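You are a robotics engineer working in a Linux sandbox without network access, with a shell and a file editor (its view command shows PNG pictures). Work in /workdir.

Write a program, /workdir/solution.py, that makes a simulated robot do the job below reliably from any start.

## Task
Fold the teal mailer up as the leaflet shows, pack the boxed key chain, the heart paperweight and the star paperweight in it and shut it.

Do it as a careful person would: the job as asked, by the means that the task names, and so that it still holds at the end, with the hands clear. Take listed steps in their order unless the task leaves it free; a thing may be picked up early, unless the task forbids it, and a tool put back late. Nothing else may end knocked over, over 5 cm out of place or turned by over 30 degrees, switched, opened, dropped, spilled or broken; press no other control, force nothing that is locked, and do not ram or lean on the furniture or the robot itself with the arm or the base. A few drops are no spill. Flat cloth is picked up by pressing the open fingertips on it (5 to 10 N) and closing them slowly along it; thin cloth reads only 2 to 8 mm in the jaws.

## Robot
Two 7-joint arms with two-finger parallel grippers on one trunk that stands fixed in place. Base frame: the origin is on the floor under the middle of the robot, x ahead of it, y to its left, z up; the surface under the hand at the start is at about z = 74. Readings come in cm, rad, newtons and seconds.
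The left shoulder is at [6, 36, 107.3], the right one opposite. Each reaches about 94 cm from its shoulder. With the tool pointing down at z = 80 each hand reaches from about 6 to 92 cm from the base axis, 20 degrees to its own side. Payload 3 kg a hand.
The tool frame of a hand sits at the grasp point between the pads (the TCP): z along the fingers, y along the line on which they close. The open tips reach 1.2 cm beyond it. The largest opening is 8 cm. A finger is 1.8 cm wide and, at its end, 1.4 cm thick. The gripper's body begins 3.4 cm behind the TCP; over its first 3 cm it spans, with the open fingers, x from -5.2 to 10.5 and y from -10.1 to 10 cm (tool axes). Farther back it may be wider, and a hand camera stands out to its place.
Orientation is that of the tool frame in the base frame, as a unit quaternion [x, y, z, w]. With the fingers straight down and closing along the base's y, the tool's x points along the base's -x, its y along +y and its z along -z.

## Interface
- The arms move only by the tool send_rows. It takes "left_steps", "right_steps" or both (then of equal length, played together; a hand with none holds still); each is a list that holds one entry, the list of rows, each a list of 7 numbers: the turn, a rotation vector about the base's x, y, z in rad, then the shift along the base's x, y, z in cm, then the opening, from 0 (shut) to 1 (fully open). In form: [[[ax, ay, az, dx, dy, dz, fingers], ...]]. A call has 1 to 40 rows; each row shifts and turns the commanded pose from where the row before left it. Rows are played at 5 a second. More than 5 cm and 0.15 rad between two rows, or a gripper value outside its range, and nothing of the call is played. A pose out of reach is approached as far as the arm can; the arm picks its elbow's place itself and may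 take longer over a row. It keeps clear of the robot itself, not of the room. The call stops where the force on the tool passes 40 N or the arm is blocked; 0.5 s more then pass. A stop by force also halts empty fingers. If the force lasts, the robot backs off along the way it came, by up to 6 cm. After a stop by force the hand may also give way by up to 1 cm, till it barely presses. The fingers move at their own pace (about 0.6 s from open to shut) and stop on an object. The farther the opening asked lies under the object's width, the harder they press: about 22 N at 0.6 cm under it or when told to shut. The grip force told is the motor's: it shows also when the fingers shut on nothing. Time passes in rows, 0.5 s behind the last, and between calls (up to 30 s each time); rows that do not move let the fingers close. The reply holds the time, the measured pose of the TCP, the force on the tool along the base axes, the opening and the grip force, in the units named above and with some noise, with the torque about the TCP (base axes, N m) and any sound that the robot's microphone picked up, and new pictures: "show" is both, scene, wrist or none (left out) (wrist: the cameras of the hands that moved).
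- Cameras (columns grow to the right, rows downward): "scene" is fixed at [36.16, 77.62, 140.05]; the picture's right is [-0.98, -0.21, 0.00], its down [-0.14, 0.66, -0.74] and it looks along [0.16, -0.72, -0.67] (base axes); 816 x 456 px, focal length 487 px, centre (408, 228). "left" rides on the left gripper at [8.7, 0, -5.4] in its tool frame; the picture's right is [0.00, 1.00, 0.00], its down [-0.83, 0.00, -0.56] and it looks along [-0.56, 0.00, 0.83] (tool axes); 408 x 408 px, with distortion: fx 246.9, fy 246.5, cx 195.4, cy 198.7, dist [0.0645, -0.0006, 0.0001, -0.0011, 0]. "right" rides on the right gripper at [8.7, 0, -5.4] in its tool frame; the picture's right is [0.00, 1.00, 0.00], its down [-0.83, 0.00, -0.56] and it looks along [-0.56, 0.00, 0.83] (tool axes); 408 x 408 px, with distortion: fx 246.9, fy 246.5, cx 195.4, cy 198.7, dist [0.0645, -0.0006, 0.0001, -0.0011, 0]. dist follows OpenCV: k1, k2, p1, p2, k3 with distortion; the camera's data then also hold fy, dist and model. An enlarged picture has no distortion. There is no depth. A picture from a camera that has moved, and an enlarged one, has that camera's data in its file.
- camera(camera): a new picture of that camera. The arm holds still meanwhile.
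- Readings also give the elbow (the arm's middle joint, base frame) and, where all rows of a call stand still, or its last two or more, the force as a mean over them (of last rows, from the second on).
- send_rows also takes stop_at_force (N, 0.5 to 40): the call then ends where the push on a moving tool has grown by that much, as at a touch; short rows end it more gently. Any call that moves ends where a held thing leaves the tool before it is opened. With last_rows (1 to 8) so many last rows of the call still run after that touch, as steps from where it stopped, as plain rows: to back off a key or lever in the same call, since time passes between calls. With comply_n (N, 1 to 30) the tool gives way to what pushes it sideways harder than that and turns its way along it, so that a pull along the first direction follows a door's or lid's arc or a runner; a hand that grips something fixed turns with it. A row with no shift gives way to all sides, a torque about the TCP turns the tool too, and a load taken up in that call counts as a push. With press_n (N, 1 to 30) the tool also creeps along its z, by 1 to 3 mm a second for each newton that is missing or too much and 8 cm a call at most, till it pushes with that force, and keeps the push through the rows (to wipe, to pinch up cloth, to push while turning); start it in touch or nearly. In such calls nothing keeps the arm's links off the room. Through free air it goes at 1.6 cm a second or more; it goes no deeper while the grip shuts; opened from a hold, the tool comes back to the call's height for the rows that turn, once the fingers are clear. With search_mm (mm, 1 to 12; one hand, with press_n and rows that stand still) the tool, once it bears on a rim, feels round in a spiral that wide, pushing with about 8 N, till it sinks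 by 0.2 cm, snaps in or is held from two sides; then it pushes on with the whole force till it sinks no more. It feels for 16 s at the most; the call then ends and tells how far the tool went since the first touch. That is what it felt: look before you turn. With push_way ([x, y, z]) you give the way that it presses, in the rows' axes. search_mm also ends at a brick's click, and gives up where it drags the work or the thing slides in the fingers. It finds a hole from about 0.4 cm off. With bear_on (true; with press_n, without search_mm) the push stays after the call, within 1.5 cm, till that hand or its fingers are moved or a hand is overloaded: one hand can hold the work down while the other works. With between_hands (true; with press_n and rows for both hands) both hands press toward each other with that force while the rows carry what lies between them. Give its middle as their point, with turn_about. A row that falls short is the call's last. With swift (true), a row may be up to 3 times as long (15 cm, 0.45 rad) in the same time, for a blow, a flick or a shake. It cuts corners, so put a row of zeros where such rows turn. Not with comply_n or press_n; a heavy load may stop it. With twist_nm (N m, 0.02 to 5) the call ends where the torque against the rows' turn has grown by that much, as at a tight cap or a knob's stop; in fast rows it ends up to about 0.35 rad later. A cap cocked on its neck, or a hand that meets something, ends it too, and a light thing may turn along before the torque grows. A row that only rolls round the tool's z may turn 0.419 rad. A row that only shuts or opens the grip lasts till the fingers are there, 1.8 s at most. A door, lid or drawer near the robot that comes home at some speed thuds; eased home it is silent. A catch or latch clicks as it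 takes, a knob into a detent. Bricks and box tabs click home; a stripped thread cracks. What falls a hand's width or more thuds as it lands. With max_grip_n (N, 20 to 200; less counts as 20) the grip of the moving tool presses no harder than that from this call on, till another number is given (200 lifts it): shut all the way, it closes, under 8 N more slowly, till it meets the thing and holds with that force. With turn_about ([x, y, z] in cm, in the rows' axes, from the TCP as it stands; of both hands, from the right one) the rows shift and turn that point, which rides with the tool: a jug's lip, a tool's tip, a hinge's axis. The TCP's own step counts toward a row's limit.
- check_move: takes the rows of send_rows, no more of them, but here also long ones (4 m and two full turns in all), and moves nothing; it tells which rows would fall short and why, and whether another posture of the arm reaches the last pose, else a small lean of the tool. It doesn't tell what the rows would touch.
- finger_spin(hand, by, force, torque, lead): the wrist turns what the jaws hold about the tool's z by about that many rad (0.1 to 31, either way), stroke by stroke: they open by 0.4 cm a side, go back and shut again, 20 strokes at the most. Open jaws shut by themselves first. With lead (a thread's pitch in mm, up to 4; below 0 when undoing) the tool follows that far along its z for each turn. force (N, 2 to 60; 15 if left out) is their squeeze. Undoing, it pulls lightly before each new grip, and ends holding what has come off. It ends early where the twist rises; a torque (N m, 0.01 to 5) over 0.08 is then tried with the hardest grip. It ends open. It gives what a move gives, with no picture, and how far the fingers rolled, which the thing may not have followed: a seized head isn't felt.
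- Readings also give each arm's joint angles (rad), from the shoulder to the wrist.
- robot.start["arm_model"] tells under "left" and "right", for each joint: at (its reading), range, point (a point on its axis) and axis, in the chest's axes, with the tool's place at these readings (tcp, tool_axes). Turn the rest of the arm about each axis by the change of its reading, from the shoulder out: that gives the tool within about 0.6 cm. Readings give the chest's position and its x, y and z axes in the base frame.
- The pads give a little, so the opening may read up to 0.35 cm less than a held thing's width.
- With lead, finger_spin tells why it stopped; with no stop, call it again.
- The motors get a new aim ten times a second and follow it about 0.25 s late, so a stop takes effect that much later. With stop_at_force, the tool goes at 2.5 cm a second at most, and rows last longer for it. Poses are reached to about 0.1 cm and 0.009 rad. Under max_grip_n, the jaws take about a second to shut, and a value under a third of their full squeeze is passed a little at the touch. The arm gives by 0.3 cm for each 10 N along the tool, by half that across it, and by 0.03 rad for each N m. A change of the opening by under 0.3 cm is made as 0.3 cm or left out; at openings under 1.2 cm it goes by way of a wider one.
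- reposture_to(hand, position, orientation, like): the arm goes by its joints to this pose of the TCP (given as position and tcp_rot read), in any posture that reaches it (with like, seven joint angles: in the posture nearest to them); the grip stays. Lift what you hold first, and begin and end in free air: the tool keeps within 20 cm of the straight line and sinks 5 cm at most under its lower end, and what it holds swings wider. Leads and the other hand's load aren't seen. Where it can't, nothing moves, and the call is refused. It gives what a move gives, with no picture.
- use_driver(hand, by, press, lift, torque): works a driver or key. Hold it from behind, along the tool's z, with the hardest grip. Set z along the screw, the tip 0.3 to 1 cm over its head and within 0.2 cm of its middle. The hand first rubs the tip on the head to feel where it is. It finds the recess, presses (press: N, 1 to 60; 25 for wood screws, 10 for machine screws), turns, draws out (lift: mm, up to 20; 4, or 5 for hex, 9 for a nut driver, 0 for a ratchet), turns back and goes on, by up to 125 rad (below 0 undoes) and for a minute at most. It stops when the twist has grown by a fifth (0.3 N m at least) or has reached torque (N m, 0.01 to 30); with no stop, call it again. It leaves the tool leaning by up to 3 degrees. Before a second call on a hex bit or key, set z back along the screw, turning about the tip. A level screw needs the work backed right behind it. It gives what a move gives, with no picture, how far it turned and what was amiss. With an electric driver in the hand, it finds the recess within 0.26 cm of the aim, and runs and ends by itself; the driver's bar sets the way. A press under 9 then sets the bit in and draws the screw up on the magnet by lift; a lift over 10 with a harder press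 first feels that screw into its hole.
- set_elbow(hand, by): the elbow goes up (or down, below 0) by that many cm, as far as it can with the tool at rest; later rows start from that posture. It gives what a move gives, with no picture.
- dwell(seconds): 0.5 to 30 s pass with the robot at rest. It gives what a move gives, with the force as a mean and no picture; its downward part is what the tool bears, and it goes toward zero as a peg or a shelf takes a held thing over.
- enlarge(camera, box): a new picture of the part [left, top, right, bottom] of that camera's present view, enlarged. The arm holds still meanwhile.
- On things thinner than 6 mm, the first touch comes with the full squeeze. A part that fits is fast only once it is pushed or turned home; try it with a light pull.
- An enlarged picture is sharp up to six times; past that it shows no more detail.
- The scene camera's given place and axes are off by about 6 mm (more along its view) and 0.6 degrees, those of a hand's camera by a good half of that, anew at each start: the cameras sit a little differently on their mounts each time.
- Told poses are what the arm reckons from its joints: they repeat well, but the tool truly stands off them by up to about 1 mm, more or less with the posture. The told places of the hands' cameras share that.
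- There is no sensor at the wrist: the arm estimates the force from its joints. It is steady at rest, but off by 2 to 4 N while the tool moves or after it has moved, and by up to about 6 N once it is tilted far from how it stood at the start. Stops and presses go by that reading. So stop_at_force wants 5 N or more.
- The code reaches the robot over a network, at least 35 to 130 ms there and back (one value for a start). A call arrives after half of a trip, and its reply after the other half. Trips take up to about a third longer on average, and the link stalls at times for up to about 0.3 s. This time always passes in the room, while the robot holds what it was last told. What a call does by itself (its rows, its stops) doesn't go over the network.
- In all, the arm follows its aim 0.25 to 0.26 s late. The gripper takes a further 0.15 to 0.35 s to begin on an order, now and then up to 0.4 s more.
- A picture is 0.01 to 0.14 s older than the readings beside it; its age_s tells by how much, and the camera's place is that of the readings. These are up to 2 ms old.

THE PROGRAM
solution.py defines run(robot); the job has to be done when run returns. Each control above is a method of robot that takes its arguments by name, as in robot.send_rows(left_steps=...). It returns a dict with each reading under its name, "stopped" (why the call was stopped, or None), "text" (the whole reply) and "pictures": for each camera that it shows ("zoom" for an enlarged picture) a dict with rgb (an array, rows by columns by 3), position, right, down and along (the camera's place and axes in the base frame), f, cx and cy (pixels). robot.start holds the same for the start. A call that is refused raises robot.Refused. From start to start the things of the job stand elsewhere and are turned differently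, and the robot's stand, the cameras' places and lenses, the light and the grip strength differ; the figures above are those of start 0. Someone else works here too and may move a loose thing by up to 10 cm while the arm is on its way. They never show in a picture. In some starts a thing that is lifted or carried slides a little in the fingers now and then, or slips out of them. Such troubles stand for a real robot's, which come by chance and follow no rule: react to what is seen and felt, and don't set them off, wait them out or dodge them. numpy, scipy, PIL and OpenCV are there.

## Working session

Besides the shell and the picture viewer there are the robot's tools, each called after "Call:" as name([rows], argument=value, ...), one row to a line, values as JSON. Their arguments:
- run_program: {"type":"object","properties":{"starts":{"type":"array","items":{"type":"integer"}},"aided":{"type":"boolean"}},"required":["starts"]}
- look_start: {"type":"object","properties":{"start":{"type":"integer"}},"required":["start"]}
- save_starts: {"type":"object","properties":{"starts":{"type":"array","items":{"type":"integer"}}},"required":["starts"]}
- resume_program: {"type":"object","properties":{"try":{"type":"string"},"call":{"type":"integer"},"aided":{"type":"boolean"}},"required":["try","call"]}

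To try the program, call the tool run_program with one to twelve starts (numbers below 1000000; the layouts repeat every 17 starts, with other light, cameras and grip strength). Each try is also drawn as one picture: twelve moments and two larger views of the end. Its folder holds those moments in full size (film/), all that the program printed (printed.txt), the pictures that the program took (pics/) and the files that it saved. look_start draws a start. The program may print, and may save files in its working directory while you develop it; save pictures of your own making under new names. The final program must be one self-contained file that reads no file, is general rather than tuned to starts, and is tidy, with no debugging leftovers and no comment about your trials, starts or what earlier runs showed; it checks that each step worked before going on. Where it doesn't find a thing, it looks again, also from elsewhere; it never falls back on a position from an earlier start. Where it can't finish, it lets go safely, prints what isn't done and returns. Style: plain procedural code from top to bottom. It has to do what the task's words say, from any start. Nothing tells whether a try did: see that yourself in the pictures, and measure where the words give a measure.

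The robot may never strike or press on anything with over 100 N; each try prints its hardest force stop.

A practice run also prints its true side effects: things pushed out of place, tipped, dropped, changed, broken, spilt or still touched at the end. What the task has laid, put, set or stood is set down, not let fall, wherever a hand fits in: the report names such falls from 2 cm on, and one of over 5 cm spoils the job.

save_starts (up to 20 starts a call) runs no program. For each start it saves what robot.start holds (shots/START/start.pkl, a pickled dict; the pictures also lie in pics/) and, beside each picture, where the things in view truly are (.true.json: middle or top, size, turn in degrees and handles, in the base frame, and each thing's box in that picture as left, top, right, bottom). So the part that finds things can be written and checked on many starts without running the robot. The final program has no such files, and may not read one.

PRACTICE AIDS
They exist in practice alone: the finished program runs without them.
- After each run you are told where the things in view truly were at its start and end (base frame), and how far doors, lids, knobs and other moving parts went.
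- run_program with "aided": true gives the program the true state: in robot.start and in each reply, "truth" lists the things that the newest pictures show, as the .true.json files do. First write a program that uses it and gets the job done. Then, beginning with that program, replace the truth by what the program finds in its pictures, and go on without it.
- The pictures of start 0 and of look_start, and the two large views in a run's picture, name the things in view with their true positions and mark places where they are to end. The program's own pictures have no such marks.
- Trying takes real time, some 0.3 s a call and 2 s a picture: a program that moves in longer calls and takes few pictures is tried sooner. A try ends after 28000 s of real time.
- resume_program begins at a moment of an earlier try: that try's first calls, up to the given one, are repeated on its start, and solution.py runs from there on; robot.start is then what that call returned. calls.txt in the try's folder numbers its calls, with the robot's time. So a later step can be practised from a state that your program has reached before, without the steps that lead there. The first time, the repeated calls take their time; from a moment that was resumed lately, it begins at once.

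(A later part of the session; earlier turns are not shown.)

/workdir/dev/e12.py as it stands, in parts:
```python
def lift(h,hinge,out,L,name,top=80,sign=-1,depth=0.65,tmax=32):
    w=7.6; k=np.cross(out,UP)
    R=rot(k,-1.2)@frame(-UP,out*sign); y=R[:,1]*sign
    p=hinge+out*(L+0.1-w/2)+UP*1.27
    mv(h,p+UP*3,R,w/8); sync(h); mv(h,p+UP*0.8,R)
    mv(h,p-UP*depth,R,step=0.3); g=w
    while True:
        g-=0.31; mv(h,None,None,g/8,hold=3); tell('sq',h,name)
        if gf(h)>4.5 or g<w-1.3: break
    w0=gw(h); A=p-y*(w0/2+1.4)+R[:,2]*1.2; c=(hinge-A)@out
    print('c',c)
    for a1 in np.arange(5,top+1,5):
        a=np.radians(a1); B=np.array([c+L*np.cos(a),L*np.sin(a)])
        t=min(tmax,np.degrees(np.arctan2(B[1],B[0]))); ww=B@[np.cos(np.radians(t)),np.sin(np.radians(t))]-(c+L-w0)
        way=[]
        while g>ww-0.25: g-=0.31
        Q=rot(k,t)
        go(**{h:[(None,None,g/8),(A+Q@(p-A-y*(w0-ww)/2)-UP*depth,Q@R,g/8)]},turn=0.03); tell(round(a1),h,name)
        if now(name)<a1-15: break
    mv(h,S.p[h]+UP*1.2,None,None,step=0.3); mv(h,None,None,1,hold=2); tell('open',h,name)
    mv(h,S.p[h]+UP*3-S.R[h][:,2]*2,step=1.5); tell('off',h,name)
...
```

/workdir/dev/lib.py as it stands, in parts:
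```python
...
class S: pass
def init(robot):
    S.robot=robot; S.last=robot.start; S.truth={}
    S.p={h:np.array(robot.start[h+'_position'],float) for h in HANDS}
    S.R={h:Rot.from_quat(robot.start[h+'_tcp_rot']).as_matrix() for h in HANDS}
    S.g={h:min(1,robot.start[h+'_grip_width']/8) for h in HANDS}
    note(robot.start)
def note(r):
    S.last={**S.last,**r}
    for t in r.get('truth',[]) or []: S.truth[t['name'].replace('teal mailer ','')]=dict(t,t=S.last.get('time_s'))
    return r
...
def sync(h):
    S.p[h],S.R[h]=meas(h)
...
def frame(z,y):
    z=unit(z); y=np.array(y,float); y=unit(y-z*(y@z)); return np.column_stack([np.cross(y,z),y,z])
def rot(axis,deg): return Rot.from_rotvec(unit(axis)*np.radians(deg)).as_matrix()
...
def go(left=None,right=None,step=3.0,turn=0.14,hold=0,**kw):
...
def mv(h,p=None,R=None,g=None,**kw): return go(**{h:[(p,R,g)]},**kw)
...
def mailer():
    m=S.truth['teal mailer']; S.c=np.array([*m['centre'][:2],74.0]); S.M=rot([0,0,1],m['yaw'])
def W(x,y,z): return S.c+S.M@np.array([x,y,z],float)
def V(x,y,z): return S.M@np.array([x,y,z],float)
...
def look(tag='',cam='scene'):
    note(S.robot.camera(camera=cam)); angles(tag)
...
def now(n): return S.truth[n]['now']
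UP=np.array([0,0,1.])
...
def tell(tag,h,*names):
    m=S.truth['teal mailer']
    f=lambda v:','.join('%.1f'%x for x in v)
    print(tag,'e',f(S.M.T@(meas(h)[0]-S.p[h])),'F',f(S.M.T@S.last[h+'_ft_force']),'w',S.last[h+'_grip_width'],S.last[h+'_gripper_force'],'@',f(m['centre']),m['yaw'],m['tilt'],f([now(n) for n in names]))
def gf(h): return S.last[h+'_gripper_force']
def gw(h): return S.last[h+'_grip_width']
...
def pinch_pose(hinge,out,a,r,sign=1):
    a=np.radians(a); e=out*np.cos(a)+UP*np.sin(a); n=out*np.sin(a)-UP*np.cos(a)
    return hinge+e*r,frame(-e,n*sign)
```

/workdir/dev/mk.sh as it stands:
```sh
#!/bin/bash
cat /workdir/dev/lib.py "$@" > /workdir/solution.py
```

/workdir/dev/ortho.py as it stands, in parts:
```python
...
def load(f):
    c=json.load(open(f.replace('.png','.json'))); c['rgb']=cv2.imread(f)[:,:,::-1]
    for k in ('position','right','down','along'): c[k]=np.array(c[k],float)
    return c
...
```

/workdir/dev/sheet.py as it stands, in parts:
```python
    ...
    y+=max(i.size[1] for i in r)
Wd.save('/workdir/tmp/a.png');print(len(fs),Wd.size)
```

Call:
run_program(starts=[9], aided=true)

```text
start 9: the program ran to its end; ended at 23 s after 16 calls; force stops 0; side effects: none; picture: runs/021_start9/film.png
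truly, at the start (base frame, cm): teal mailer middle [56.5, 16.8, 74.1], turned 1.0 degrees; boxed key chain middle [43.6, -11.7, 74.8], turned -73.0 degrees; teal mailer inside top [56.5, 17.2, 74.3], turned 1.0 degrees; heart paperweight middle [42.2, -21.9, 74.8], turned 13.0 degrees; star paperweight middle [63.8, -19.8, 74.8], turned 103.0 degrees; teal mailer left back ear middle [44.1, 26.3, 74.1], turned to 0.0 degrees (shut 90.0, open 0.0); teal mailer left outer wall middle [43.0, 16.7, 74.1], turned to 0.0 degrees (shut 90.0, open 0.0); teal mailer back wall middle [56.4, 26.6, 74.1], turned to -0.0 degrees (shut 90.0, open 0.0); teal mailer left wall top middle [39.0, 16.6, 74.1], turned to 0.0 degrees (shut 90.0, open 0.0); teal mailer left lid wing middle [44.9, 36.1, 74.1], turned to 0.0 degrees (shut 90.0, open 0.0); teal mailer left inner wall middle [35.1, 16.6, 74.1], turned to 0.0 degrees (shut 90.0, open 0.0); teal mailer left front ear middle [44.3, 7.0, 74.1], turned to -0.0 degrees (shut 90.0, open 0.0); teal mailer lid middle [56.3, 36.2, 74.1], turned to -0.0 degrees (shut 90.0, open 0.0); teal mailer front wall middle [56.6, 7.0, 74.1], turned to 0.0 degrees (shut 90.0, open 0.0); teal mailer right back ear middle [68.7, 26.6, 74.1], turned to 0.0 degrees (shut 90.0, open 0.0); teal mailer right outer wall middle [70.0, 16.9, 74.1], turned to 0.0 degrees (shut 90.0, open 0.0)
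truly, at the end (base frame, cm): teal mailer middle [56.8, 16.8, 74.1], turned 1.0 degrees; boxed key chain middle [43.6, -11.7, 74.8], turned -73.0 degrees; teal mailer inside top [56.8, 17.2, 74.3], turned 1.0 degrees; heart paperweight middle [42.2, -21.9, 74.8], turned 13.0 degrees; teal mailer left front ear middle [44.6, 7.0, 74.5], turned to 6.4 degrees (shut 90.0, open 0.0); teal mailer left outer wall middle [43.3, 16.7, 74.2], turned to 0.0 degrees (shut 90.0, open 0.0); teal mailer front wall middle [56.9, 7.0, 74.2], turned to 0.0 degrees (shut 90.0, open 0.0); teal mailer left wall top middle [39.3, 16.7, 74.2], turned to 0.0 degrees (shut 90.0, open 0.0); teal mailer left inner wall middle [35.4, 16.6, 74.2], turned to 0.0 degrees (shut 90.0, open 0.0); teal mailer left back ear middle [44.5, 26.4, 74.2], turned to 0.0 degrees (shut 90.0, open 0.0); teal mailer back wall middle [56.7, 26.6, 74.1], turned to 0.0 degrees (shut 90.0, open 0.0); teal mailer right front ear middle [69.2, 7.3, 74.2], turned to 0.0 degrees (shut 90.0, open 0.0); teal mailer right outer wall middle [70.3, 16.9, 74.2], turned to 0.0 degrees (shut 90.0, open 0.0); teal mailer left lid wing middle [45.2, 36.2, 74.2], turned to 0.0 degrees (shut 90.0, open 0.0); teal mailer right wall top middle [74.3, 17.0, 74.2], turned to -0.0 degrees (shut 90.0, open 0.0); teal mailer right back ear middle [69.0, 26.6, 74.2], turned to 0.0 degrees (shut 90.0, open 0.0)
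truly, parts that move: teal mailer left back ear turns from 90 (shut) to 0 (open) degrees: 0 at the start, 0 to 0 on the way, 0 at the end; teal mailer left outer wall turns from 90 (shut) to 0 (open) degrees: 0 at the start, 0 to 0 on the way, 0 at the end; teal mailer back wall turns from 90 (shut) to 0 (open) degrees: -0 at the start, -0 to -0 on the way, 0 at the end; teal mailer left wall top turns from 90 (shut) to 0 (open) degrees: 0 at the start, 0 to 0 on the way, 0 at the end; teal mailer left lid wing turns from 90 (shut) to 0 (open) degrees: 0 at the start, 0 to 0 on the way, 0 at the end; teal mailer left inner wall turns from 90 (shut) to 0 (open) degrees: 0 at the start, 0 to 0 on the way, 0 at the end; teal mailer left front ear turns from 90 (shut) to 0 (open) degrees: -0 at the start, -0 to 22.6 on the way, 6.4 at the end; teal mailer lid turns from 90 (shut) to 0 (open) degrees: -0 at the start, -0 to -0 on the way, -0 at the end
 {} [([56.5, 16.8, 74.1], 1.0, 0)]
sq e 0.0,0.1,0.6 F -3.0,-1.8,14.8 w 7.52 7.6 @ 56.5,16.8,74.2 1.0 0 0.0
c 3.1339992305902262
5 e 0.0,0.1,0.5 F -2.2,-1.5,11.0 w 7.26 7.5 @ 56.6,16.8,74.2 1.0 0 4.3
10 e -0.0,0.1,0.4 F -3.1,0.7,10.9 w 7.23 7.4 @ 56.6,16.8,74.2 1.0 0 8.4
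15 e 0.0,0.1,0.4 F -3.4,0.5,9.5 w 7.13 4.4 @ 56.7,16.9,74.2 1.0 0 12.9
20 e 0.0,0.2,0.4 F -3.8,-0.2,10.2 w 7.1 2.8 @ 56.7,16.9,74.2 1.0 0 17.9
25 e 0.0,0.1,0.4 F -2.7,-0.2,10.2 w 7.03 1.7 @ 56.7,16.9,74.2 1.0 0 22.6
30 e 0.2,0.1,0.4 F -0.2,-0.6,9.7 w 6.93 0.0 @ 56.9,16.9,74.2 1.0 0 6.4
open e -0.0,0.0,-0.0 F 0.1,-0.6,1.0 w 7.99 0.1 @ 56.8,16.8,74.1 1.0 0 6.4
off e 0.0,-0.0,-0.0 F -0.6,0.2,-0.3 w 7.99 0.0 @ 56.8,16.8,74.1 1.0 0 6.4
```

```bash
cd /workdir; python3 - <<'E'
s=open('dev/e12.py').read()
s='''def lift(h,hinge,out,L,name,top=80,sign=-1,depth=0.65,tmax=32):
    w=7.8; k=np.cross(out,UP); R0=frame(-UP,out*sign)
    R=rot(k,-1.2)@R0; p=hinge+out*(L+0.1-w/2)+UP*1.27
    mv(h,p+UP*3,R,w/8); sync(h); mv(h,p+UP*0.8,R)
    mv(h,p-UP*depth,R,step=0.3); g=w; a=0; t=-1.2
    while a<top:
        while gf(h)<5.5:
            g-=0.31; mv(h,None,None,g/8,hold=1)
            if gf(h)<0.5 and g<gw(h)+0.1 and (a>0 or g<w-1): break
        if gf(h)<0.5: break
        R=S.R[h]; y=R[:,1]*sign; A=S.p[h]-y*(gw(h)/2+1.4)+R[:,2]*1.2; A[2]=74.29-depth
        c=(gw(h)+1.5-L*np.cos(np.radians(a-t)))/np.cos(np.radians(t))
        a+=5; B=np.array([c+L*np.cos(np.radians(a)),L*np.sin(np.radians(a))])
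        t=min(tmax,np.degrees(np.arctan2(B[1],B[0]))); ww=B@[np.cos(np.radians(t)),np.sin(np.radians(t))]-1.5
        R=rot(k,t)@R0
        mv(h,A+R[:,1]*sign*(ww/2+1.4)-R[:,2]*1.2,R,turn=0.03); tell('%d c%.1f'%(a,c),h,name)
    mv(h,S.p[h]+UP*1.2,None,None,step=0.3); mv(h,None,None,1,hold=2); tell('open',h,name)
    mv(h,S.p[h]+UP*3-S.R[h][:,2]*2,step=1.5); tell('off',h,name)
'''+s[s.index('def run'):]
open('dev/e12.py','w').write(s)
E
dev/mk.sh dev/e12.py
```

```text
(no output)
```

Call:
run_program(starts=[9], aided=true)

```text
start 9: the program ran to its end; ended at 20 s after 14 calls; force stops 0; side effects: none; picture: runs/022_start9/film.png
truly, at the start (base frame, cm): teal mailer middle [56.5, 16.8, 74.1], turned 1.0 degrees; boxed key chain middle [43.6, -11.7, 74.8], turned -73.0 degrees; teal mailer inside top [56.5, 17.2, 74.3], turned 1.0 degrees; heart paperweight middle [42.2, -21.9, 74.8], turned 13.0 degrees; star paperweight middle [63.8, -19.8, 74.8], turned 103.0 degrees; teal mailer left back ear middle [44.1, 26.3, 74.1], turned to 0.0 degrees (shut 90.0, open 0.0); teal mailer left outer wall middle [43.0, 16.7, 74.1], turned to 0.0 degrees (shut 90.0, open 0.0); teal mailer back wall middle [56.4, 26.6, 74.1], turned to -0.0 degrees (shut 90.0, open 0.0); teal mailer left wall top middle [39.0, 16.6, 74.1], turned to 0.0 degrees (shut 90.0, open 0.0); teal mailer left lid wing middle [44.9, 36.1, 74.1], turned to 0.0 degrees (shut 90.0, open 0.0); teal mailer left inner wall middle [35.1, 16.6, 74.1], turned to 0.0 degrees (shut 90.0, open 0.0); teal mailer left front ear middle [44.3, 7.0, 74.1], turned to -0.0 degrees (shut 90.0, open 0.0); teal mailer lid middle [56.3, 36.2, 74.1], turned to -0.0 degrees (shut 90.0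, open 0.0); teal mailer front wall middle [56.6, 7.0, 74.1], turned to 0.0 degrees (shut 90.0, open 0.0); teal mailer right back ear middle [68.7, 26.6, 74.1], turned to 0.0 degrees (shut 90.0, open 0.0); teal mailer right outer wall middle [70.0, 16.9, 74.1], turned to 0.0 degrees (shut 90.0, open 0.0)
truly, at the end (base frame, cm): teal mailer middle [56.8, 16.8, 74.2], turned 1.0 degrees; boxed key chain middle [43.6, -11.7, 74.8], turned -73.0 degrees; teal mailer inside top [56.8, 17.2, 74.3], turned 1.0 degrees; heart paperweight middle [42.2, -21.9, 74.8], turned 13.0 degrees; star paperweight middle [63.8, -19.8, 74.8], turned 103.0 degrees; teal mailer left front ear middle [44.6, 7.0, 74.2], turned to 0.0 degrees (shut 90.0, open 0.0); teal mailer left outer wall middle [43.3, 16.7, 74.2], turned to 0.0 degrees (shut 90.0, open 0.0); teal mailer front wall middle [56.9, 7.1, 74.2], turned to -0.0 degrees (shut 90.0, open 0.0); teal mailer left wall top middle [39.3, 16.6, 74.2], turned to -0.0 degrees (shut 90.0, open 0.0); teal mailer left inner wall middle [35.4, 16.6, 74.2], turned to -0.0 degrees (shut 90.0, open 0.0); teal mailer left back ear middle [44.4, 26.4, 74.2], turned to 0.0 degrees (shut 90.0, open 0.0); teal mailer back wall middle [56.7, 26.7, 74.2], turned to -0.0 degrees (shut 90.0, open 0.0); teal mailer right front ear middle [69.2, 7.3, 74.2], turned to 0.0 degrees (shut 90.0, open 0.0); teal mailer right outer wall middle [70.3, 17.0, 74.2], turned to 0.0 degrees (shut 90.0, open 0.0); teal mailer left lid wing middle [45.1, 36.2, 74.2], turned to 0.0 degrees (shut 90.0, open 0.0); teal mailer right wall top middle [74.3, 17.1, 74.2], turned to -0.0 degrees (shut 90.0, open 0.0)
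truly, parts that move: teal mailer left back ear turns from 90 (shut) to 0 (open) degrees: 0 at the start, 0 to 0 on the way, 0 at the end; teal mailer left outer wall turns from 90 (shut) to 0 (open) degrees: 0 at the start, 0 to 0 on the way, 0 at the end; teal mailer back wall turns from 90 (shut) to 0 (open) degrees: -0 at the start, -0 to -0 on the way, -0 at the end; teal mailer left wall top turns from 90 (shut) to 0 (open) degrees: 0 at the start, 0 to 0 on the way, -0 at the end; teal mailer left lid wing turns from 90 (shut) to 0 (open) degrees: 0 at the start, 0 to 0 on the way, 0 at the end; teal mailer left inner wall turns from 90 (shut) to 0 (open) degrees: 0 at the start, 0 to 0 on the way, -0 at the end; teal mailer left front ear turns from 90 (shut) to 0 (open) degrees: -0 at the start, -0 to 14.2 on the way, 0 at the end; teal mailer lid turns from 90 (shut) to 0 (open) degrees: -0 at the start, -0 to -0 on the way, -0 at the end
 {} [([56.5, 16.8, 74.1], 1.0, 0)]
5 c3.5 e 0.1,0.1,0.5 F -3.2,-2.9,10.4 w 7.79 6.6 @ 56.5,16.8,74.2 1.0 0 5.2
10 c3.5 e 0.1,0.0,0.5 F -3.4,-2.5,9.7 w 7.75 6.0 @ 56.5,16.8,74.2 1.0 0 9.6
15 c3.5 e 0.0,0.1,0.4 F -3.4,-2.3,10.0 w 7.72 4.6 @ 56.5,16.8,74.2 1.0 0 14.2
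open e -0.0,0.0,-0.0 F -0.2,-0.8,0.7 w 7.99 0.1 @ 56.8,16.8,74.2 1.0 0 0.0
off e -0.0,-0.0,-0.0 F 0.2,-0.1,0.4 w 7.99 0.2 @ 56.8,16.8,74.2 1.0 0 0.0
```

```bash
cd /workdir; cat >> dev/lib.py <<'E'
def lift(h,hinge,out,L,name,top=37,sign=-1,depth=0.85,c=0.6,verbose=True):
    w=L+c-1.4; k=np.cross(out,UP); R0=frame(-UP,out*sign)
    R=rot(k,-1.6)@R0; p=hinge+out*(L-0.2-w/2); p[2]=75.33
    mv(h,p+UP*3,R,min(1,(w+1.4)/8)); sync(h); mv(h,p+UP*0.7,R)
    mv(h,p,R,step=0.25); mv(h,None,None,w/8,hold=1)
    if verbose: tell('touch',h,name)
    mv(h,p-UP*depth,R,step=0.3); mv(h,None,None,(w-0.42)/8,hold=1)
    if verbose: tell('sq',h,name)
    A=S.p[h]-R[:,1]*sign*(gw(h)/2+1.4)+R[:,2]*1.2; p=S.p[h].copy()
    for t in np.linspace(0,top,4)[1:]:
        way=[(A+rot(k,x)@(p-A),rot(k,x)@R,None) for x in np.linspace(t-top/3,t,5)[1:]]
        go(**{h:way})
        if verbose: tell('%d'%t,h,name)
    ok=gf(h)
    mv(h,S.p[h]+UP*(depth+0.2),None,None,step=0.3); mv(h,None,None,min(1,(w+1.5)/8),hold=1); tell('open',h,name)
    mv(h,S.p[h]+UP*4,step=1.5)
    return ok
def hook(h,hinge,out,L,a0,name,sign=-1,el=52,d=1.5):
    a=np.radians(a0); E=hinge+out*L*np.cos(a)+UP*(L*np.sin(a)-0.14)
    p,R=pinch_pose(hinge,out,el,L-d+1.2,sign); e=-R[:,2]; n=R[:,1]*sign
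    d=min(d,(E[2]-74.2-1.4*np.cos(np.radians(el)))/np.sin(np.radians(el)))
    w=3.0; q=E+e*(1.2-d)-n*(w/2-0.15)
    mv(h,q+out*3+UP*4,R,w/8); sync(h); mv(h,q+out*1.5,R,step=1.5); mv(h,q,R,step=0.8); tell('under',h,name)
    mv(h,q-n*0.6,R,0,hold=3); tell('shut',h,name)
    mv(h,p,R,step=0.7,hold=1); tell('aligned',h,name)
E
cat > dev/e13.py <<'E'
def run(robot):
    init(robot); mailer(); h='right'; N='front wall'
    hinge=W(-4,-6.15,0.145); out=V(0,-1,0)
    mv('left',[45,45,105]); mv(h,W(-4,-10,10),frame([0,0,-1],V(0,1,0))); look()
    lift(h,hinge,out,7.35,N)
    if now(N)<12: return
    mailer(); hinge=W(-4,-6.15,0.145)
    hook(h,hinge,out,7.35,now(N),N); a=52
    def Q(a,r=6.6): return pinch_pose(hinge,out,a,r,-1)
    for b,wait in ((80,0),(112,0),(112,15),(125,0),(90,0),(70,0),(55,0),(100,0),(112,0)):
        go(right=[(*Q(x,6.9),None) for x in np.linspace(a,b,int(abs(a-b)/6)+2)[1:]],hold=2); at=now(N); M=S.last[h+'_moment']
        if wait: note(robot.dwell(seconds=wait))
        mv(h,None,None,1,hold=3); r0=now(N); M0=S.last[h+'_moment']
        note(robot.dwell(seconds=2)); print(b,wait,'at',at,'rest',r0,now(N),'M',M[0],M0[0],S.truth['teal mailer']['centre'])
        a=max(53,now(N)); mailer(); hinge=W(-4,-6.15,0.145)
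        mv(h,*Q(a,6.9),step=1.5); mv(h,None,None,0,hold=4)
E
dev/mk.sh dev/e13.py
```

```text
(no output)
```

Call:
run_program(starts=[9], aided=true)

```text
start 9: the program ran to its end; ended at 20 s after 15 calls; force stops 0; side effects: none; picture: runs/023_start9/film.png
truly, at the start (base frame, cm): teal mailer middle [56.5, 16.8, 74.1], turned 1.0 degrees; boxed key chain middle [43.6, -11.7, 74.8], turned -73.0 degrees; teal mailer inside top [56.5, 17.2, 74.3], turned 1.0 degrees; heart paperweight middle [42.2, -21.9, 74.8], turned 13.0 degrees; star paperweight middle [63.8, -19.8, 74.8], turned 103.0 degrees; teal mailer left back ear middle [44.1, 26.3, 74.1], turned to 0.0 degrees (shut 90.0, open 0.0); teal mailer left outer wall middle [43.0, 16.7, 74.1], turned to 0.0 degrees (shut 90.0, open 0.0); teal mailer back wall middle [56.4, 26.6, 74.1], turned to -0.0 degrees (shut 90.0, open 0.0); teal mailer left wall top middle [39.0, 16.6, 74.1], turned to 0.0 degrees (shut 90.0, open 0.0); teal mailer left lid wing middle [44.9, 36.1, 74.1], turned to 0.0 degrees (shut 90.0, open 0.0); teal mailer left inner wall middle [35.1, 16.6, 74.1], turned to 0.0 degrees (shut 90.0, open 0.0); teal mailer left front ear middle [44.3, 7.0, 74.1], turned to -0.0 degrees (shut 90.0, open 0.0); teal mailer lid middle [56.3, 36.2, 74.1], turned to -0.0 degrees (shut 90.0, open 0.0); teal mailer front wall middle [56.6, 7.0, 74.1], turned to 0.0 degrees (shut 90.0, open 0.0); teal mailer right back ear middle [68.7, 26.6, 74.1], turned to 0.0 degrees (shut 90.0, open 0.0); teal mailer right outer wall middle [70.0, 16.9, 74.1], turned to 0.0 degrees (shut 90.0, open 0.0)
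truly, at the end (base frame, cm): teal mailer middle [56.6, 17.3, 74.2], turned 1.0 degrees; boxed key chain middle [43.6, -11.7, 74.8], turned -73.0 degrees; teal mailer inside top [56.6, 17.7, 74.3], turned 1.0 degrees; heart paperweight middle [42.2, -21.9, 74.8], turned 13.0 degrees; star paperweight middle [63.8, -19.8, 74.8], turned 103.0 degrees; teal mailer front wall middle [56.7, 7.5, 74.3], turned to 1.7 degrees (shut 90.0, open 0.0); teal mailer left front ear middle [44.4, 7.5, 74.3], turned to 0.0 degrees (shut 90.0, open 0.0); teal mailer left outer wall middle [43.1, 17.1, 74.2], turned to 0.0 degrees (shut 90.0, open 0.0); teal mailer left wall top middle [39.1, 17.1, 74.2], turned to -0.0 degrees (shut 90.0, open 0.0); teal mailer right front ear middle [68.9, 7.8, 74.3], turned to 0.0 degrees (shut 90.0, open 0.0); teal mailer back wall middle [56.4, 27.1, 74.2], turned to -0.0 degrees (shut 90.0, open 0.0); teal mailer left inner wall middle [35.1, 17.0, 74.2], turned to -0.0 degrees (shut 90.0, open 0.0); teal mailer right outer wall middle [70.1, 17.5, 74.2], turned to 0.0 degrees (shut 90.0, open 0.0); teal mailer left back ear middle [44.2, 26.8, 74.2], turned to 0.0 degrees (shut 90.0, open 0.0); teal mailer right wall top middle [74.0, 17.5, 74.2], turned to 0.0 degrees (shut 90.0, open 0.0); teal mailer right back ear middle [68.7, 27.1, 74.2], turned to 0.0 degrees (shut 90.0, open 0.0)
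truly, parts that move: teal mailer left back ear turns from 90 (shut) to 0 (open) degrees: 0 at the start, 0 to 0 on the way, 0 at the end; teal mailer left outer wall turns from 90 (shut) to 0 (open) degrees: 0 at the start, 0 to 0.2 on the way, 0 at the end; teal mailer back wall turns from 90 (shut) to 0 (open) degrees: -0 at the start, -0.1 to -0 on the way, -0 at the end; teal mailer left wall top turns from 90 (shut) to 0 (open) degrees: 0 at the start, 0 to 0 on the way, -0 at the end; teal mailer left lid wing turns from 90 (shut) to 0 (open) degrees: 0 at the start, 0 to 0 on the way, 0 at the end; teal mailer left inner wall turns from 90 (shut) to 0 (open) degrees: 0 at the start, 0 to 0 on the way, -0 at the end; teal mailer left front ear turns from 90 (shut) to 0 (open) degrees: -0 at the start, -0 to -0 on the way, 0 at the end; teal mailer lid turns from 90 (shut) to 0 (open) degrees: -0 at the start, -0 to -0 on the way, -0 at the end
 {} [([56.5, 16.8, 74.1], 1.0, 0)]
touch e 0.1,-0.0,0.0 F -0.3,-1.4,1.6 w 6.6 1.0 @ 56.5,16.9,74.2 1.0 0 0.2
sq e 0.1,-0.0,0.9 F -4.2,-7.1,17.6 w 6.37 6.6 @ 56.5,17.0,74.2 1.0 0 0.0
12 e 0.2,0.0,0.7 F -2.6,-5.5,15.2 w 6.3 5.0 @ 56.6,17.1,74.1 1.0 0 11.0
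24 e 0.2,0.1,0.6 F -0.9,-2.2,12.4 w 6.01 0.2 @ 56.6,17.2,74.2 1.0 0 1.5
37 e 0.2,0.2,0.6 F 0.6,-1.5,11.1 w 5.97 0.2 @ 56.6,17.2,74.2 1.0 0 1.5
open e 0.1,0.1,0.2 F 0.1,-1.9,5.7 w 7.92 0.1 @ 56.6,17.3,74.2 1.0 0 1.7
```

```bash
cd /workdir; python3 - <<'E'
s=open('dev/lib.py').read()
a=s.index("    for t in np.linspace(0,top,4)[1:]:"); b=s.index("    ok=gf(h)")
s=s[:a]+"""    mv(h,p-out*push[0],step=0.15,hold=1)
    if verbose: tell('push',h,name)
    ts=np.linspace(0,top,n+1)
    for t0,t in zip(ts,ts[1:]):
        way=[(A+rot(k,x)@(p-A)-out*(push[0]+push[1]*x/top)-UP*0.15*min(1,x/10),rot(k,x)@R,None) for x in np.linspace(t0,t,12//n+1)[1:]]
        go(**{h:way})
        if verbose: tell('%d'%t,h,name)
"""+s[b:]
s=s.replace("depth=0.85,c=0.6,verbose=True","depth=0.85,c=0.6,verbose=True,push=(0.25,0.3),n=3,bite=0.5").replace("(w-0.42)/8","(w-bite)/8")
open('dev/lib.py','w').write(s)
s=open('dev/e13.py').read()
s=s.replace("""    lift(h,hinge,out,7.35,N)
    if now(N)<12: return
""","""    for kw in (dict(),dict(push=(0.4,0.6),n=1),dict(push=(0.3,0.4),n=2,c=0.1,bite=0.6)):
        mailer(); hinge=W(-4,-6.15,0.145); lift(h,hinge,out,7.35,N,**kw)
        if now(N)>12: break
    else: return
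""")
open('dev/e13.py','w').write(s)
E
dev/mk.sh dev/e13.py
```

```text
(no output)
```

Call:
run_program(starts=[9], aided=true)

```text
start 9: the program ran to its end; ended at 51 s after 39 calls; force stops 2, the hardest at 40 N; side effects: none; picture: runs/024_start9/film.png
truly, at the start (base frame, cm): teal mailer middle [56.5, 16.8, 74.1], turned 1.0 degrees; boxed key chain middle [43.6, -11.7, 74.8], turned -73.0 degrees; teal mailer inside top [56.5, 17.2, 74.3], turned 1.0 degrees; heart paperweight middle [42.2, -21.9, 74.8], turned 13.0 degrees; star paperweight middle [63.8, -19.8, 74.8], turned 103.0 degrees; teal mailer left back ear middle [44.1, 26.3, 74.1], turned to 0.0 degrees (shut 90.0, open 0.0); teal mailer left outer wall middle [43.0, 16.7, 74.1], turned to 0.0 degrees (shut 90.0, open 0.0); teal mailer back wall middle [56.4, 26.6, 74.1], turned to -0.0 degrees (shut 90.0, open 0.0); teal mailer left wall top middle [39.0, 16.6, 74.1], turned to 0.0 degrees (shut 90.0, open 0.0); teal mailer left lid wing middle [44.9, 36.1, 74.1], turned to 0.0 degrees (shut 90.0, open 0.0); teal mailer left inner wall middle [35.1, 16.6, 74.1], turned to 0.0 degrees (shut 90.0, open 0.0); teal mailer left front ear middle [44.3, 7.0, 74.1], turned to -0.0 degrees (shut 90.0, open 0.0); teal mailer lid middle [56.3, 36.2, 74.1], turned to -0.0 degrees (shut 90.0, open 0.0); teal mailer front wall middle [56.6, 7.0, 74.1], turned to 0.0 degrees (shut 90.0, open 0.0); teal mailer right back ear middle [68.7, 26.6, 74.1], turned to 0.0 degrees (shut 90.0, open 0.0); teal mailer right outer wall middle [70.0, 16.9, 74.1], turned to 0.0 degrees (shut 90.0, open 0.0)
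truly, at the end (base frame, cm): teal mailer middle [57.0, 20.9, 74.2], turned 0.0 degrees; boxed key chain middle [43.6, -11.7, 74.8], turned -73.0 degrees; teal mailer inside top [57.0, 21.3, 74.3], turned 0.0 degrees; heart paperweight middle [42.2, -21.9, 74.8], turned 13.0 degrees; star paperweight middle [63.8, -19.8, 74.8], turned 103.0 degrees; teal mailer front wall middle [57.1, 11.1, 74.2], turned to 0.0 degrees (shut 90.0, open 0.0); teal mailer left front ear middle [44.8, 11.1, 74.2], turned to 0.4 degrees (shut 90.0, open 0.0); teal mailer left outer wall middle [43.5, 20.8, 74.2], turned to 0.1 degrees (shut 90.0, open 0.0); teal mailer right front ear middle [69.3, 11.3, 74.2], turned to 0.5 degrees (shut 90.0, open 0.0); teal mailer left wall top middle [39.5, 20.7, 74.2], turned to -0.1 degrees (shut 90.0, open 0.0); teal mailer left inner wall middle [35.6, 20.7, 74.2], turned to -0.1 degrees (shut 90.0, open 0.0); teal mailer right outer wall middle [70.5, 21.0, 74.2], turned to 0.1 degrees (shut 90.0, open 0.0); teal mailer back wall middle [56.9, 30.7, 74.2], turned to -0.1 degrees (shut 90.0, open 0.0); teal mailer left back ear middle [44.7, 30.5, 74.2], turned to 0.2 degrees (shut 90.0, open 0.0); teal mailer right wall top middle [74.5, 21.0, 74.2], turned to -0.1 degrees (shut 90.0, open 0.0); teal mailer right back ear middle [69.2, 30.6, 74.2], turned to 0.0 degrees (shut 90.0, open 0.0)
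truly, parts that move: teal mailer left back ear turns from 90 (shut) to 0 (open) degrees: 0 at the start, 0 to 0.2 on the way, 0.2 at the end; teal mailer left outer wall turns from 90 (shut) to 0 (open) degrees: 0 at the start, 0 to 0.4 on the way, 0.1 at the end; teal mailer back wall turns from 90 (shut) to 0 (open) degrees: -0 at the start, -0.1 to -0 on the way, -0.1 at the end; teal mailer left wall top turns from 90 (shut) to 0 (open) degrees: 0 at the start, -0.1 to 0 on the way, -0.1 at the end; teal mailer left lid wing turns from 90 (shut) to 0 (open) degrees: 0 at the start, 0 to 0 on the way, 0 at the end; teal mailer left inner wall turns from 90 (shut) to 0 (open) degrees: 0 at the start, -0.1 to 0 on the way, -0.1 at the end; teal mailer left front ear turns from 90 (shut) to 0 (open) degrees: -0 at the start, -0 to 0.4 on the way, 0.4 at the end; teal mailer lid turns from 90 (shut) to 0 (open) degrees: -0 at the start, -0 to -0 on the way, -0 at the end
 {} [([56.5, 16.8, 74.1], 1.0, 0)]
touch e 0.1,-0.0,0.0 F -0.3,-1.4,1.6 w 6.6 1.0 @ 56.5,16.9,74.2 1.0 0 0.2
sq e 0.1,-0.0,0.8 F -3.9,-5.7,17.2 w 6.27 7.0 @ 56.5,17.1,74.2 1.0 0 0.1
push e 0.1,-0.3,0.8 F -4.9,-11.7,18.6 w 6.27 7.1 @ 56.5,17.1,74.2 1.0 0 0.1
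12 e 0.2,0.0,0.8 F -0.9,-5.0,16.3 w 6.17 4.1 @ 56.6,17.5,74.1 1.0 0 10.5
24 e 0.2,0.1,0.7 F 0.0,-4.3,13.6 w 5.87 0.1 @ 56.6,17.6,74.2 1.0 0 0.0
37 e 0.2,0.0,0.7 F -1.6,-6.9,15.6 w 5.78 0.0 @ 56.6,17.6,74.2 1.0 0 0.0
open e 0.1,0.1,0.3 F -0.8,-2.1,7.4 w 7.92 0.1 @ 56.7,18.0,74.2 0.0 0 0.3
touch e -0.0,-0.0,0.0 F -0.6,-1.3,1.7 w 6.63 0.2 @ 56.7,18.2,74.2 0.0 0 0.5
sq e 0.1,0.1,0.9 F -4.7,-4.5,17.2 w 6.44 10.5 @ 56.8,18.4,74.2 1.0 0 0.0
push e 0.2,-0.1,0.9 F -2.2,-7.2,16.6 w 6.27 6.5 @ 56.8,18.7,74.2 1.0 0 0.0
  STOP stopped in row 2 (right hand): the force on the tool passed its limit at 40 N (the readings are from after the stop); the commanded pose is now the measured one
37 e 0.0,0.0,0.0 F -0.3,-0.7,0.6 w 7.1 0.1 @ 56.8,19.1,74.2 1.0 0 0.1
open e -0.0,0.0,-0.0 F -0.1,-0.5,-0.1 w 7.99 0.0 @ 56.8,19.0,74.1 1.0 0 0.0
touch e 0.1,-0.0,0.0 F -0.2,-0.7,4.3 w 6.17 1.8 @ 56.8,19.1,74.2 1.0 0 0.0
sq e 0.2,0.1,0.8 F -3.0,-3.9,19.0 w 5.74 7.4 @ 56.9,19.4,74.2 1.0 0 0.1
  STOP stopped in row 3 (right hand): the force on the tool passed its limit at 40 N (the readings are from after the stop); the commanded pose is now the measured one
push e 0.0,0.0,0.0 F -0.9,-0.4,3.2 w 5.48 0.0 @ 56.9,19.8,74.2 1.0 0 0.0
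18 e 0.3,-0.0,0.7 F -0.8,-6.7,18.3 w 5.28 0.0 @ 56.9,19.9,74.2 1.0 0 0.1
37 e 0.3,-0.1,0.7 F -1.6,-7.8,15.9 w 5.18 0.1 @ 57.0,20.0,74.2 1.0 0 0.0
open e 0.2,0.0,0.4 F 0.5,-4.6,9.0 w 7.42 0.2 @ 57.1,20.9,74.2 1.0 0 0.0
```

```bash
cd /workdir
cat > dev/layouts.py <<'E'
import json,glob,numpy as np,cv2
half=[(0,-13.5),(9.6,-13.5),(12.9,-13),(15.25,-11.65),(15.25,-6.4),(17.15,-6.28),(24.9,-5.55),(24.9,5.55),(17.15,6.28),(15.25,6.4),(15.25,11.65),(12.9,13),(9.5,13.6),(12.2,15.3),(15.05,18.8),(15.05,22.45),(8.7,24.7),(8.2,32.05),(0,32.05)]
OUT=np.array(half+[(-x,y) for x,y in half[::-1]])
def truth(s):
    T={}
    for f in glob.glob(f'/workdir/shots/{s}/pics/*.true.json'):
        for t in json.load(open(f))['things']: T[t['name']]=t
    return T
if __name__=='__main__':
    ims=[];k=2.0
    for s in range(17):
        T=truth(s); im=np.full((int(85*k),int(120*k),3),255,np.uint8)
        px=lambda P:np.round(np.stack([(60-P[...,1])*k,(100-P[...,0])*k],-1)).astype(np.int32)
        for x in (30,50,70,90): cv2.line(im,tuple(map(int,px(np.array([x,60.])))),tuple(map(int,px(np.array([x,-60.])))),(225,225,225))
        for y in (-40,-20,0,20,40): cv2.line(im,tuple(map(int,px(np.array([15.,y])))),tuple(map(int,px(np.array([100.,y])))),(225,225,225) if y else (170,170,170))
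        for n,t in T.items():
            if n.startswith('teal mailer ') or 'centre' not in t or 'size' not in t: continue
            a=np.radians(t.get('yaw',0)); R=np.array([[np.cos(a),-np.sin(a)],[np.sin(a),np.cos(a)]])
            P=OUT if n=='teal mailer' else np.array([(1,1),(1,-1),(-1,-1),(-1,1)])*np.array(t['size'][:2])/2
            cv2.polylines(im,[px(P@R.T+t['centre'][:2])],True,(120,120,0) if n=='teal mailer' else (0,0,255) if 'paperw' in n or 'key' in n else (0,0,0))
        cv2.putText(im,str(s),(3,14),0,0.5,(0,0,0)); cv2.rectangle(im,(0,0),(im.shape[1]-1,im.shape[0]-1),(0,0,0)); ims.append(im)
        print(s,[(n[:5],t['centre'][:2]) for n,t in T.items() if not n.startswith('teal mailer') and 'centre' in t])
    ims+=[ims[0]*0]*3
    cv2.imwrite('/workdir/tmp/a.png',np.vstack([np.hstack(ims[i:i+5]) for i in range(0,20,5)]))
E
python3 dev/layouts.py
```

```text
0 [('boxed', [65.7, -10.2]), ('heart', [46.4, -27.0]), ('star ', [42.1, -10.1])]
1 [('boxed', [46.5, -13.8]), ('heart', [61.6, -6.4]), ('star ', [37.0, -19.1]), ('blue ', [76.3, -46.1])]
2 [('boxed', [41.8, -23.1]), ('heart', [60.1, -23.8]), ('star ', [53.1, -36.3])]
3 [('boxed', [39.7, -19.4]), ('heart', [44.6, -5.2]), ('star ', [56.8, -10.5])]
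4 [('boxed', [41.4, -21.9]), ('heart', [57.6, -22.0]), ('star ', [64.3, -14.3])]
5 [('boxed', [56.8, -20.0]), ('heart', [41.5, -18.0]), ('star ', [41.9, -26.7])]
6 [('boxed', [41.6, -26.7]), ('heart', [37.4, -42.1]), ('star ', [56.9, -31.2])]
7 [('boxed', [45.6, -6.9]), ('heart', [48.9, -20.6]), ('star ', [57.2, 6.4])]
8 [('boxed', [29.9, 1.9]), ('heart', [47.1, -15.9]), ('star ', [37.9, -9.2]), ('blue ', [71.3, -41.1])]
9 [('boxed', [43.6, -11.7]), ('heart', [42.2, -21.9]), ('star ', [63.8, -19.8])]
10 [('boxed', [68.0, -18.0]), ('heart', [57.0, -9.4]), ('star ', [71.0, -9.0])]
11 [('boxed', [35.8, -18.5]), ('heart', [55.7, -13.5]), ('star ', [60.6, -2.8])]
12 [('boxed', [60.6, -13.5]), ('heart', [48.5, -24.7]), ('star ', [69.5, -8.9])]
13 [('boxed', [48.9, -24.0]), ('heart', [74.1, -6.3]), ('star ', [53.3, -10.8])]
14 [('boxed', [35.0, -32.3]), ('heart', [55.3, -22.2]), ('star ', [46.9, -18.8]), ('maile', [86.0, 15.7])]
15 [('boxed', [42.8, -20.3]), ('heart', [43.3, -10.3]), ('star ', [60.0, -9.8]), ('maile', [90.1, 21.1])]
16 [('boxed', [43.9, -17.2]), ('heart', [59.8, -3.9]), ('star ', [68.2, -5.8])]
```

View /workdir/tmp/a.png

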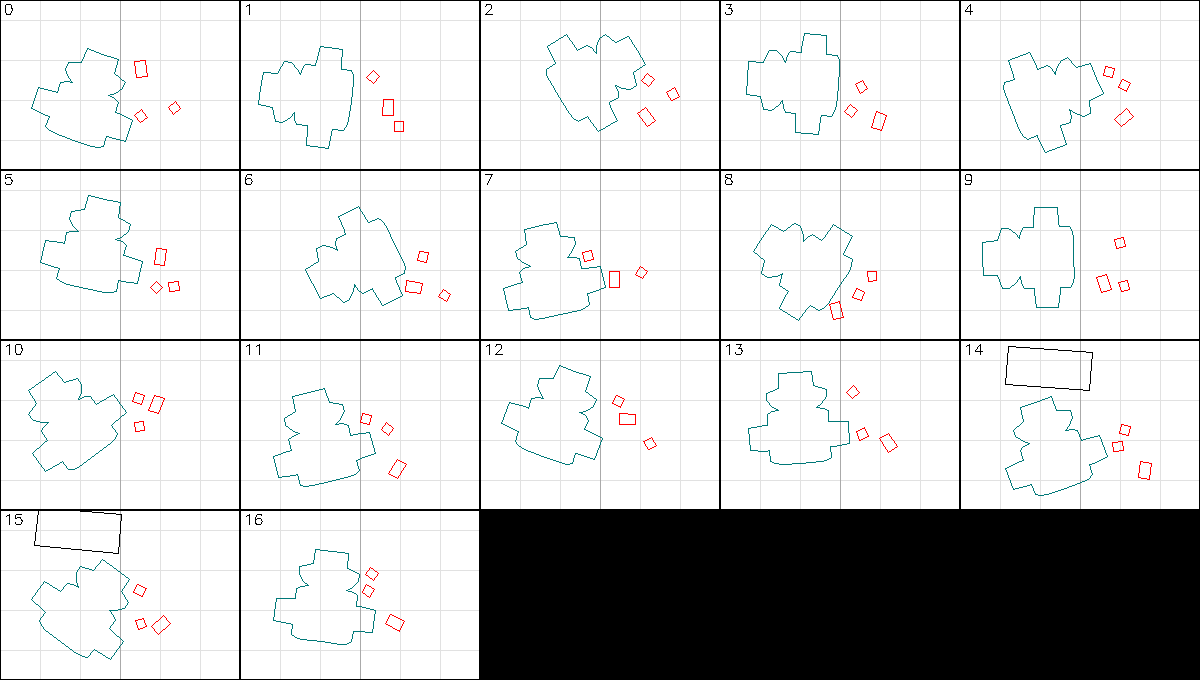

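```bash
cd /workdir; cat > dev/e13.py <<'E'
def run(robot):
    init(robot); mailer(); h='right'; N='left front ear'; L=5.75
    def H(): mailer(); return W(-9.5,-9.3,0.145),V(-1,0,0)
    mv('left',[45,45,105]); mv(h,W(-11,-10,10),frame([0,0,-1],V(1,0,0))); look()
    for kw in (dict(c=1.0,bite=0.42),dict(c=0.5,bite=0.42),dict(c=1.5,bite=0.35)):
        lift(h,*H(),L,N,depth=0.65,push=(0,0),top=36,**kw)
        if now(N)>14: break
    else: return
    hinge,out=H()
    hook(h,hinge,out,L,now(N),N,el=57); a=57
    def Q(a,r=5.45): return pinch_pose(hinge,out,a,r,-1)
    for b,wait in ((80,0),(112,0),(112,15),(123,0),(90,0),(70,0),(57,0),(100,0),(112,0)):
        go(right=[(*Q(x),None) for x in np.linspace(a,b,int(abs(a-b)/6)+2)[1:]],hold=2); at=now(N); M=S.last[h+'_moment']
        if wait: note(robot.dwell(seconds=wait))
        mv(h,None,None,0.8,hold=3); r0=now(N); M0=S.last[h+'_moment']
        note(robot.dwell(seconds=2)); print(b,wait,'at',at,'rest',r0,now(N),'M',M[1],M0[1],S.truth['teal mailer']['centre'])
        a=max(57,now(N)); hinge,out=H()
        mv(h,*Q(a),step=1.5); mv(h,None,None,0,hold=4)
E
dev/mk.sh dev/e13.py
```

```text
(no output)
```

Call:
run_program(starts=[9], aided=true)

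```text
start 9: the program ran to its end; ended at 163 s after 80 calls; force stops 0; side effects: mailer left front ear is still touched; picture: runs/025_start9/film.png
truly, at the start (base frame, cm): teal mailer middle [56.5, 16.8, 74.1], turned 1.0 degrees; boxed key chain middle [43.6, -11.7, 74.8], turned -73.0 degrees; teal mailer inside top [56.5, 17.2, 74.3], turned 1.0 degrees; heart paperweight middle [42.2, -21.9, 74.8], turned 13.0 degrees; star paperweight middle [63.8, -19.8, 74.8], turned 103.0 degrees; teal mailer left back ear middle [44.1, 26.3, 74.1], turned to 0.0 degrees (shut 90.0, open 0.0); teal mailer left outer wall middle [43.0, 16.7, 74.1], turned to 0.0 degrees (shut 90.0, open 0.0); teal mailer back wall middle [56.4, 26.6, 74.1], turned to -0.0 degrees (shut 90.0, open 0.0); teal mailer left wall top middle [39.0, 16.6, 74.1], turned to 0.0 degrees (shut 90.0, open 0.0); teal mailer left lid wing middle [44.9, 36.1, 74.1], turned to 0.0 degrees (shut 90.0, open 0.0); teal mailer left inner wall middle [35.1, 16.6, 74.1], turned to 0.0 degrees (shut 90.0, open 0.0); teal mailer left front ear middle [44.3, 7.0, 74.1], turned to -0.0 degrees (shut 90.0, open 0.0); teal mailer lid middle [56.3, 36.2, 74.1], turned to -0.0 degrees (shut 90.0, open 0.0); teal mailer front wall middle [56.6, 7.0, 74.1], turned to 0.0 degrees (shut 90.0, open 0.0); teal mailer right back ear middle [68.7, 26.6, 74.1], turned to 0.0 degrees (shut 90.0, open 0.0); teal mailer right outer wall middle [70.0, 16.9, 74.1], turned to 0.0 degrees (shut 90.0, open 0.0)
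truly, at the end (base frame, cm): teal mailer middle [60.4, 17.4, 74.1], turned 9.0 degrees; boxed key chain middle [43.6, -11.7, 74.8], turned -73.0 degrees; teal mailer inside top [60.3, 17.8, 74.3], turned 9.0 degrees; teal mailer left front ear middle [51.8, 6.3, 76.8], turned to 74.6 degrees (shut 90.0, open 0.0); teal mailer left outer wall middle [47.1, 15.3, 74.2], turned to 0.0 degrees (shut 90.0, open 0.0); teal mailer front wall middle [61.9, 7.8, 74.1], turned to -0.0 degrees (shut 90.0, open 0.0); teal mailer left wall top middle [43.1, 14.7, 74.2], turned to -0.0 degrees (shut 90.0, open 0.0); teal mailer left inner wall middle [39.2, 14.1, 74.2], turned to 0.0 degrees (shut 90.0, open 0.0); teal mailer left back ear middle [46.8, 25.1, 74.2], turned to 0.2 degrees (shut 90.0, open 0.0); teal mailer back wall middle [58.9, 27.1, 74.1], turned to -0.0 degrees (shut 90.0, open 0.0); teal mailer right front ear middle [74.0, 9.8, 74.2], turned to 0.2 degrees (shut 90.0, open 0.0); teal mailer right outer wall middle [73.7, 19.5, 74.2], turned to 0.0 degrees (shut 90.0, open 0.0); teal mailer left lid wing middle [46.0, 34.8, 74.2], turned to 0.1 degrees (shut 90.0, open 0.0); teal mailer right wall top middle [77.7, 20.2, 74.2], turned to -0.0 degrees (shut 90.0, open 0.0); teal mailer right back ear middle [71.0, 28.9, 74.2], turned to 0.1 degrees (shut 90.0, open 0.0); teal mailer lid middle [57.3, 36.6, 74.1], turned to 0.0 degrees (shut 90.0, open 0.0)
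truly, parts that move: teal mailer left back ear turns from 90 (shut) to 0 (open) degrees: 0 at the start, 0 to 0.2 on the way, 0.2 at the end; teal mailer left outer wall turns from 90 (shut) to 0 (open) degrees: 0 at the start, 0 to 0.1 on the way, 0 at the end; teal mailer back wall turns from 90 (shut) to 0 (open) degrees: -0 at the start, -0 to 0.1 on the way, -0 at the end; teal mailer left wall top turns from 90 (shut) to 0 (open) degrees: 0 at the start, 0 to 0 on the way, -0 at the end; teal mailer left lid wing turns from 90 (shut) to 0 (open) degrees: 0 at the start, 0 to 0.1 on the way, 0.1 at the end; teal mailer left inner wall turns from 90 (shut) to 0 (open) degrees: 0 at the start, 0 to 0 on the way, 0 at the end; teal mailer left front ear turns from 90 (shut) to 0 (open) degrees: -0 at the start, -0 to 123.5 on the way, 74.6 at the end; teal mailer lid turns from 90 (shut) to 0 (open) degrees: -0 at the start, -0 to -0 on the way, 0 at the end
 {} [([56.5, 16.8, 74.1], 1.0, 0)]
touch e 0.0,0.0,0.1 F -0.4,0.1,2.0 w 5.41 0.2 @ 56.7,16.9,74.2 1.0 0 0.0
sq e 0.0,0.1,0.7 F -3.6,-3.1,17.3 w 5.28 10.4 @ 56.7,17.0,74.2 1.0 0 -0.0
push e 0.0,0.1,0.7 F -3.6,-3.0,17.3 w 5.28 9.7 @ 56.7,17.0,74.2 1.0 0 -0.0
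12 e 0.1,0.1,0.6 F -4.4,-0.4,13.4 w 5.18 6.9 @ 56.9,17.0,74.2 1.0 0 12.0
24 e 0.1,0.1,0.6 F -2.9,-1.1,12.8 w 5.08 4.9 @ 56.9,17.0,74.2 1.0 0 25.7
36 e 0.2,0.1,0.6 F -0.1,-0.1,11.2 w 4.82 0.1 @ 56.9,17.0,74.2 1.0 0 14.0
open e -0.0,0.1,0.3 F -2.2,0.2,8.2 w 6.7 0.0 @ 57.3,17.2,74.2 1.0 0 14.0
touch e -0.1,0.2,0.2 F -0.7,-1.5,5.0 w 4.95 4.2 @ 57.2,17.2,74.2 1.0 0 13.9
sq e -0.1,0.2,0.8 F -5.0,-3.3,18.7 w 4.92 13.2 @ 57.2,17.1,74.2 1.0 0 12.9
push e -0.1,0.2,0.8 F -4.8,-3.1,18.7 w 4.92 13.4 @ 57.2,17.1,74.2 1.0 0 12.9
12 e -0.0,0.2,0.8 F -5.5,-2.3,17.7 w 4.92 13.4 @ 57.2,17.1,74.2 1.0 0 24.8
24 e -0.0,0.2,0.7 F -4.2,-1.7,16.1 w 4.79 9.6 @ 57.2,17.1,74.2 1.0 0 38.1
36 e -0.0,0.2,0.6 F -4.3,0.8,16.7 w 4.62 4.6 @ 57.2,17.1,74.2 1.0 0 51.1
open e -0.1,0.1,0.3 F -1.8,0.8,7.3 w 6.24 0.0 @ 57.8,17.3,74.2 2.0 0 22.8
under e -0.1,-0.0,-0.0 F -0.7,-0.5,0.9 w 3.04 0.1 @ 57.8,17.2,74.2 2.0 0 22.8
shut e -0.0,0.1,0.3 F -0.2,0.2,6.3 w 0.73 26.9 @ 58.6,17.4,74.2 3.0 0 32.4
aligned e -0.1,0.1,0.0 F 1.3,-0.8,3.3 w 0.26 27.2 @ 58.0,17.1,74.1 2.0 0 54.3
80 0 at 78.0 rest 38.9 38.9 M -0.4 -0.23 [58.8, 17.2, 74.1]
112 0 at 110.5 rest 57.0 57.0 M -0.14 -0.11 [59.5, 17.2, 74.2]
112 15 at 110.9 rest 65.2 65.2 M -0.29 -0.2 [59.9, 17.2, 74.2]
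123 0 at 123.5 rest 85.2 85.2 M 0.05 0.03 [60.1, 17.2, 74.1]
90 0 at 89.6 rest 67.1 67.1 M -0.06 -0.05 [60.1, 17.2, 74.2]
70 0 at 69.2 rest 67.1 67.1 M -0.2 -0.05 [60.1, 17.2, 74.1]
57 0 at 56.9 rest 56.9 56.9 M -0.06 -0.06 [60.1, 17.2, 74.2]
100 0 at 99.5 rest 67.1 67.1 M -0.17 -0.19 [60.1, 17.3, 74.2]
112 0 at 111.7 rest 75.6 75.6 M -0.13 -0.13 [60.3, 17.4, 74.2]
```

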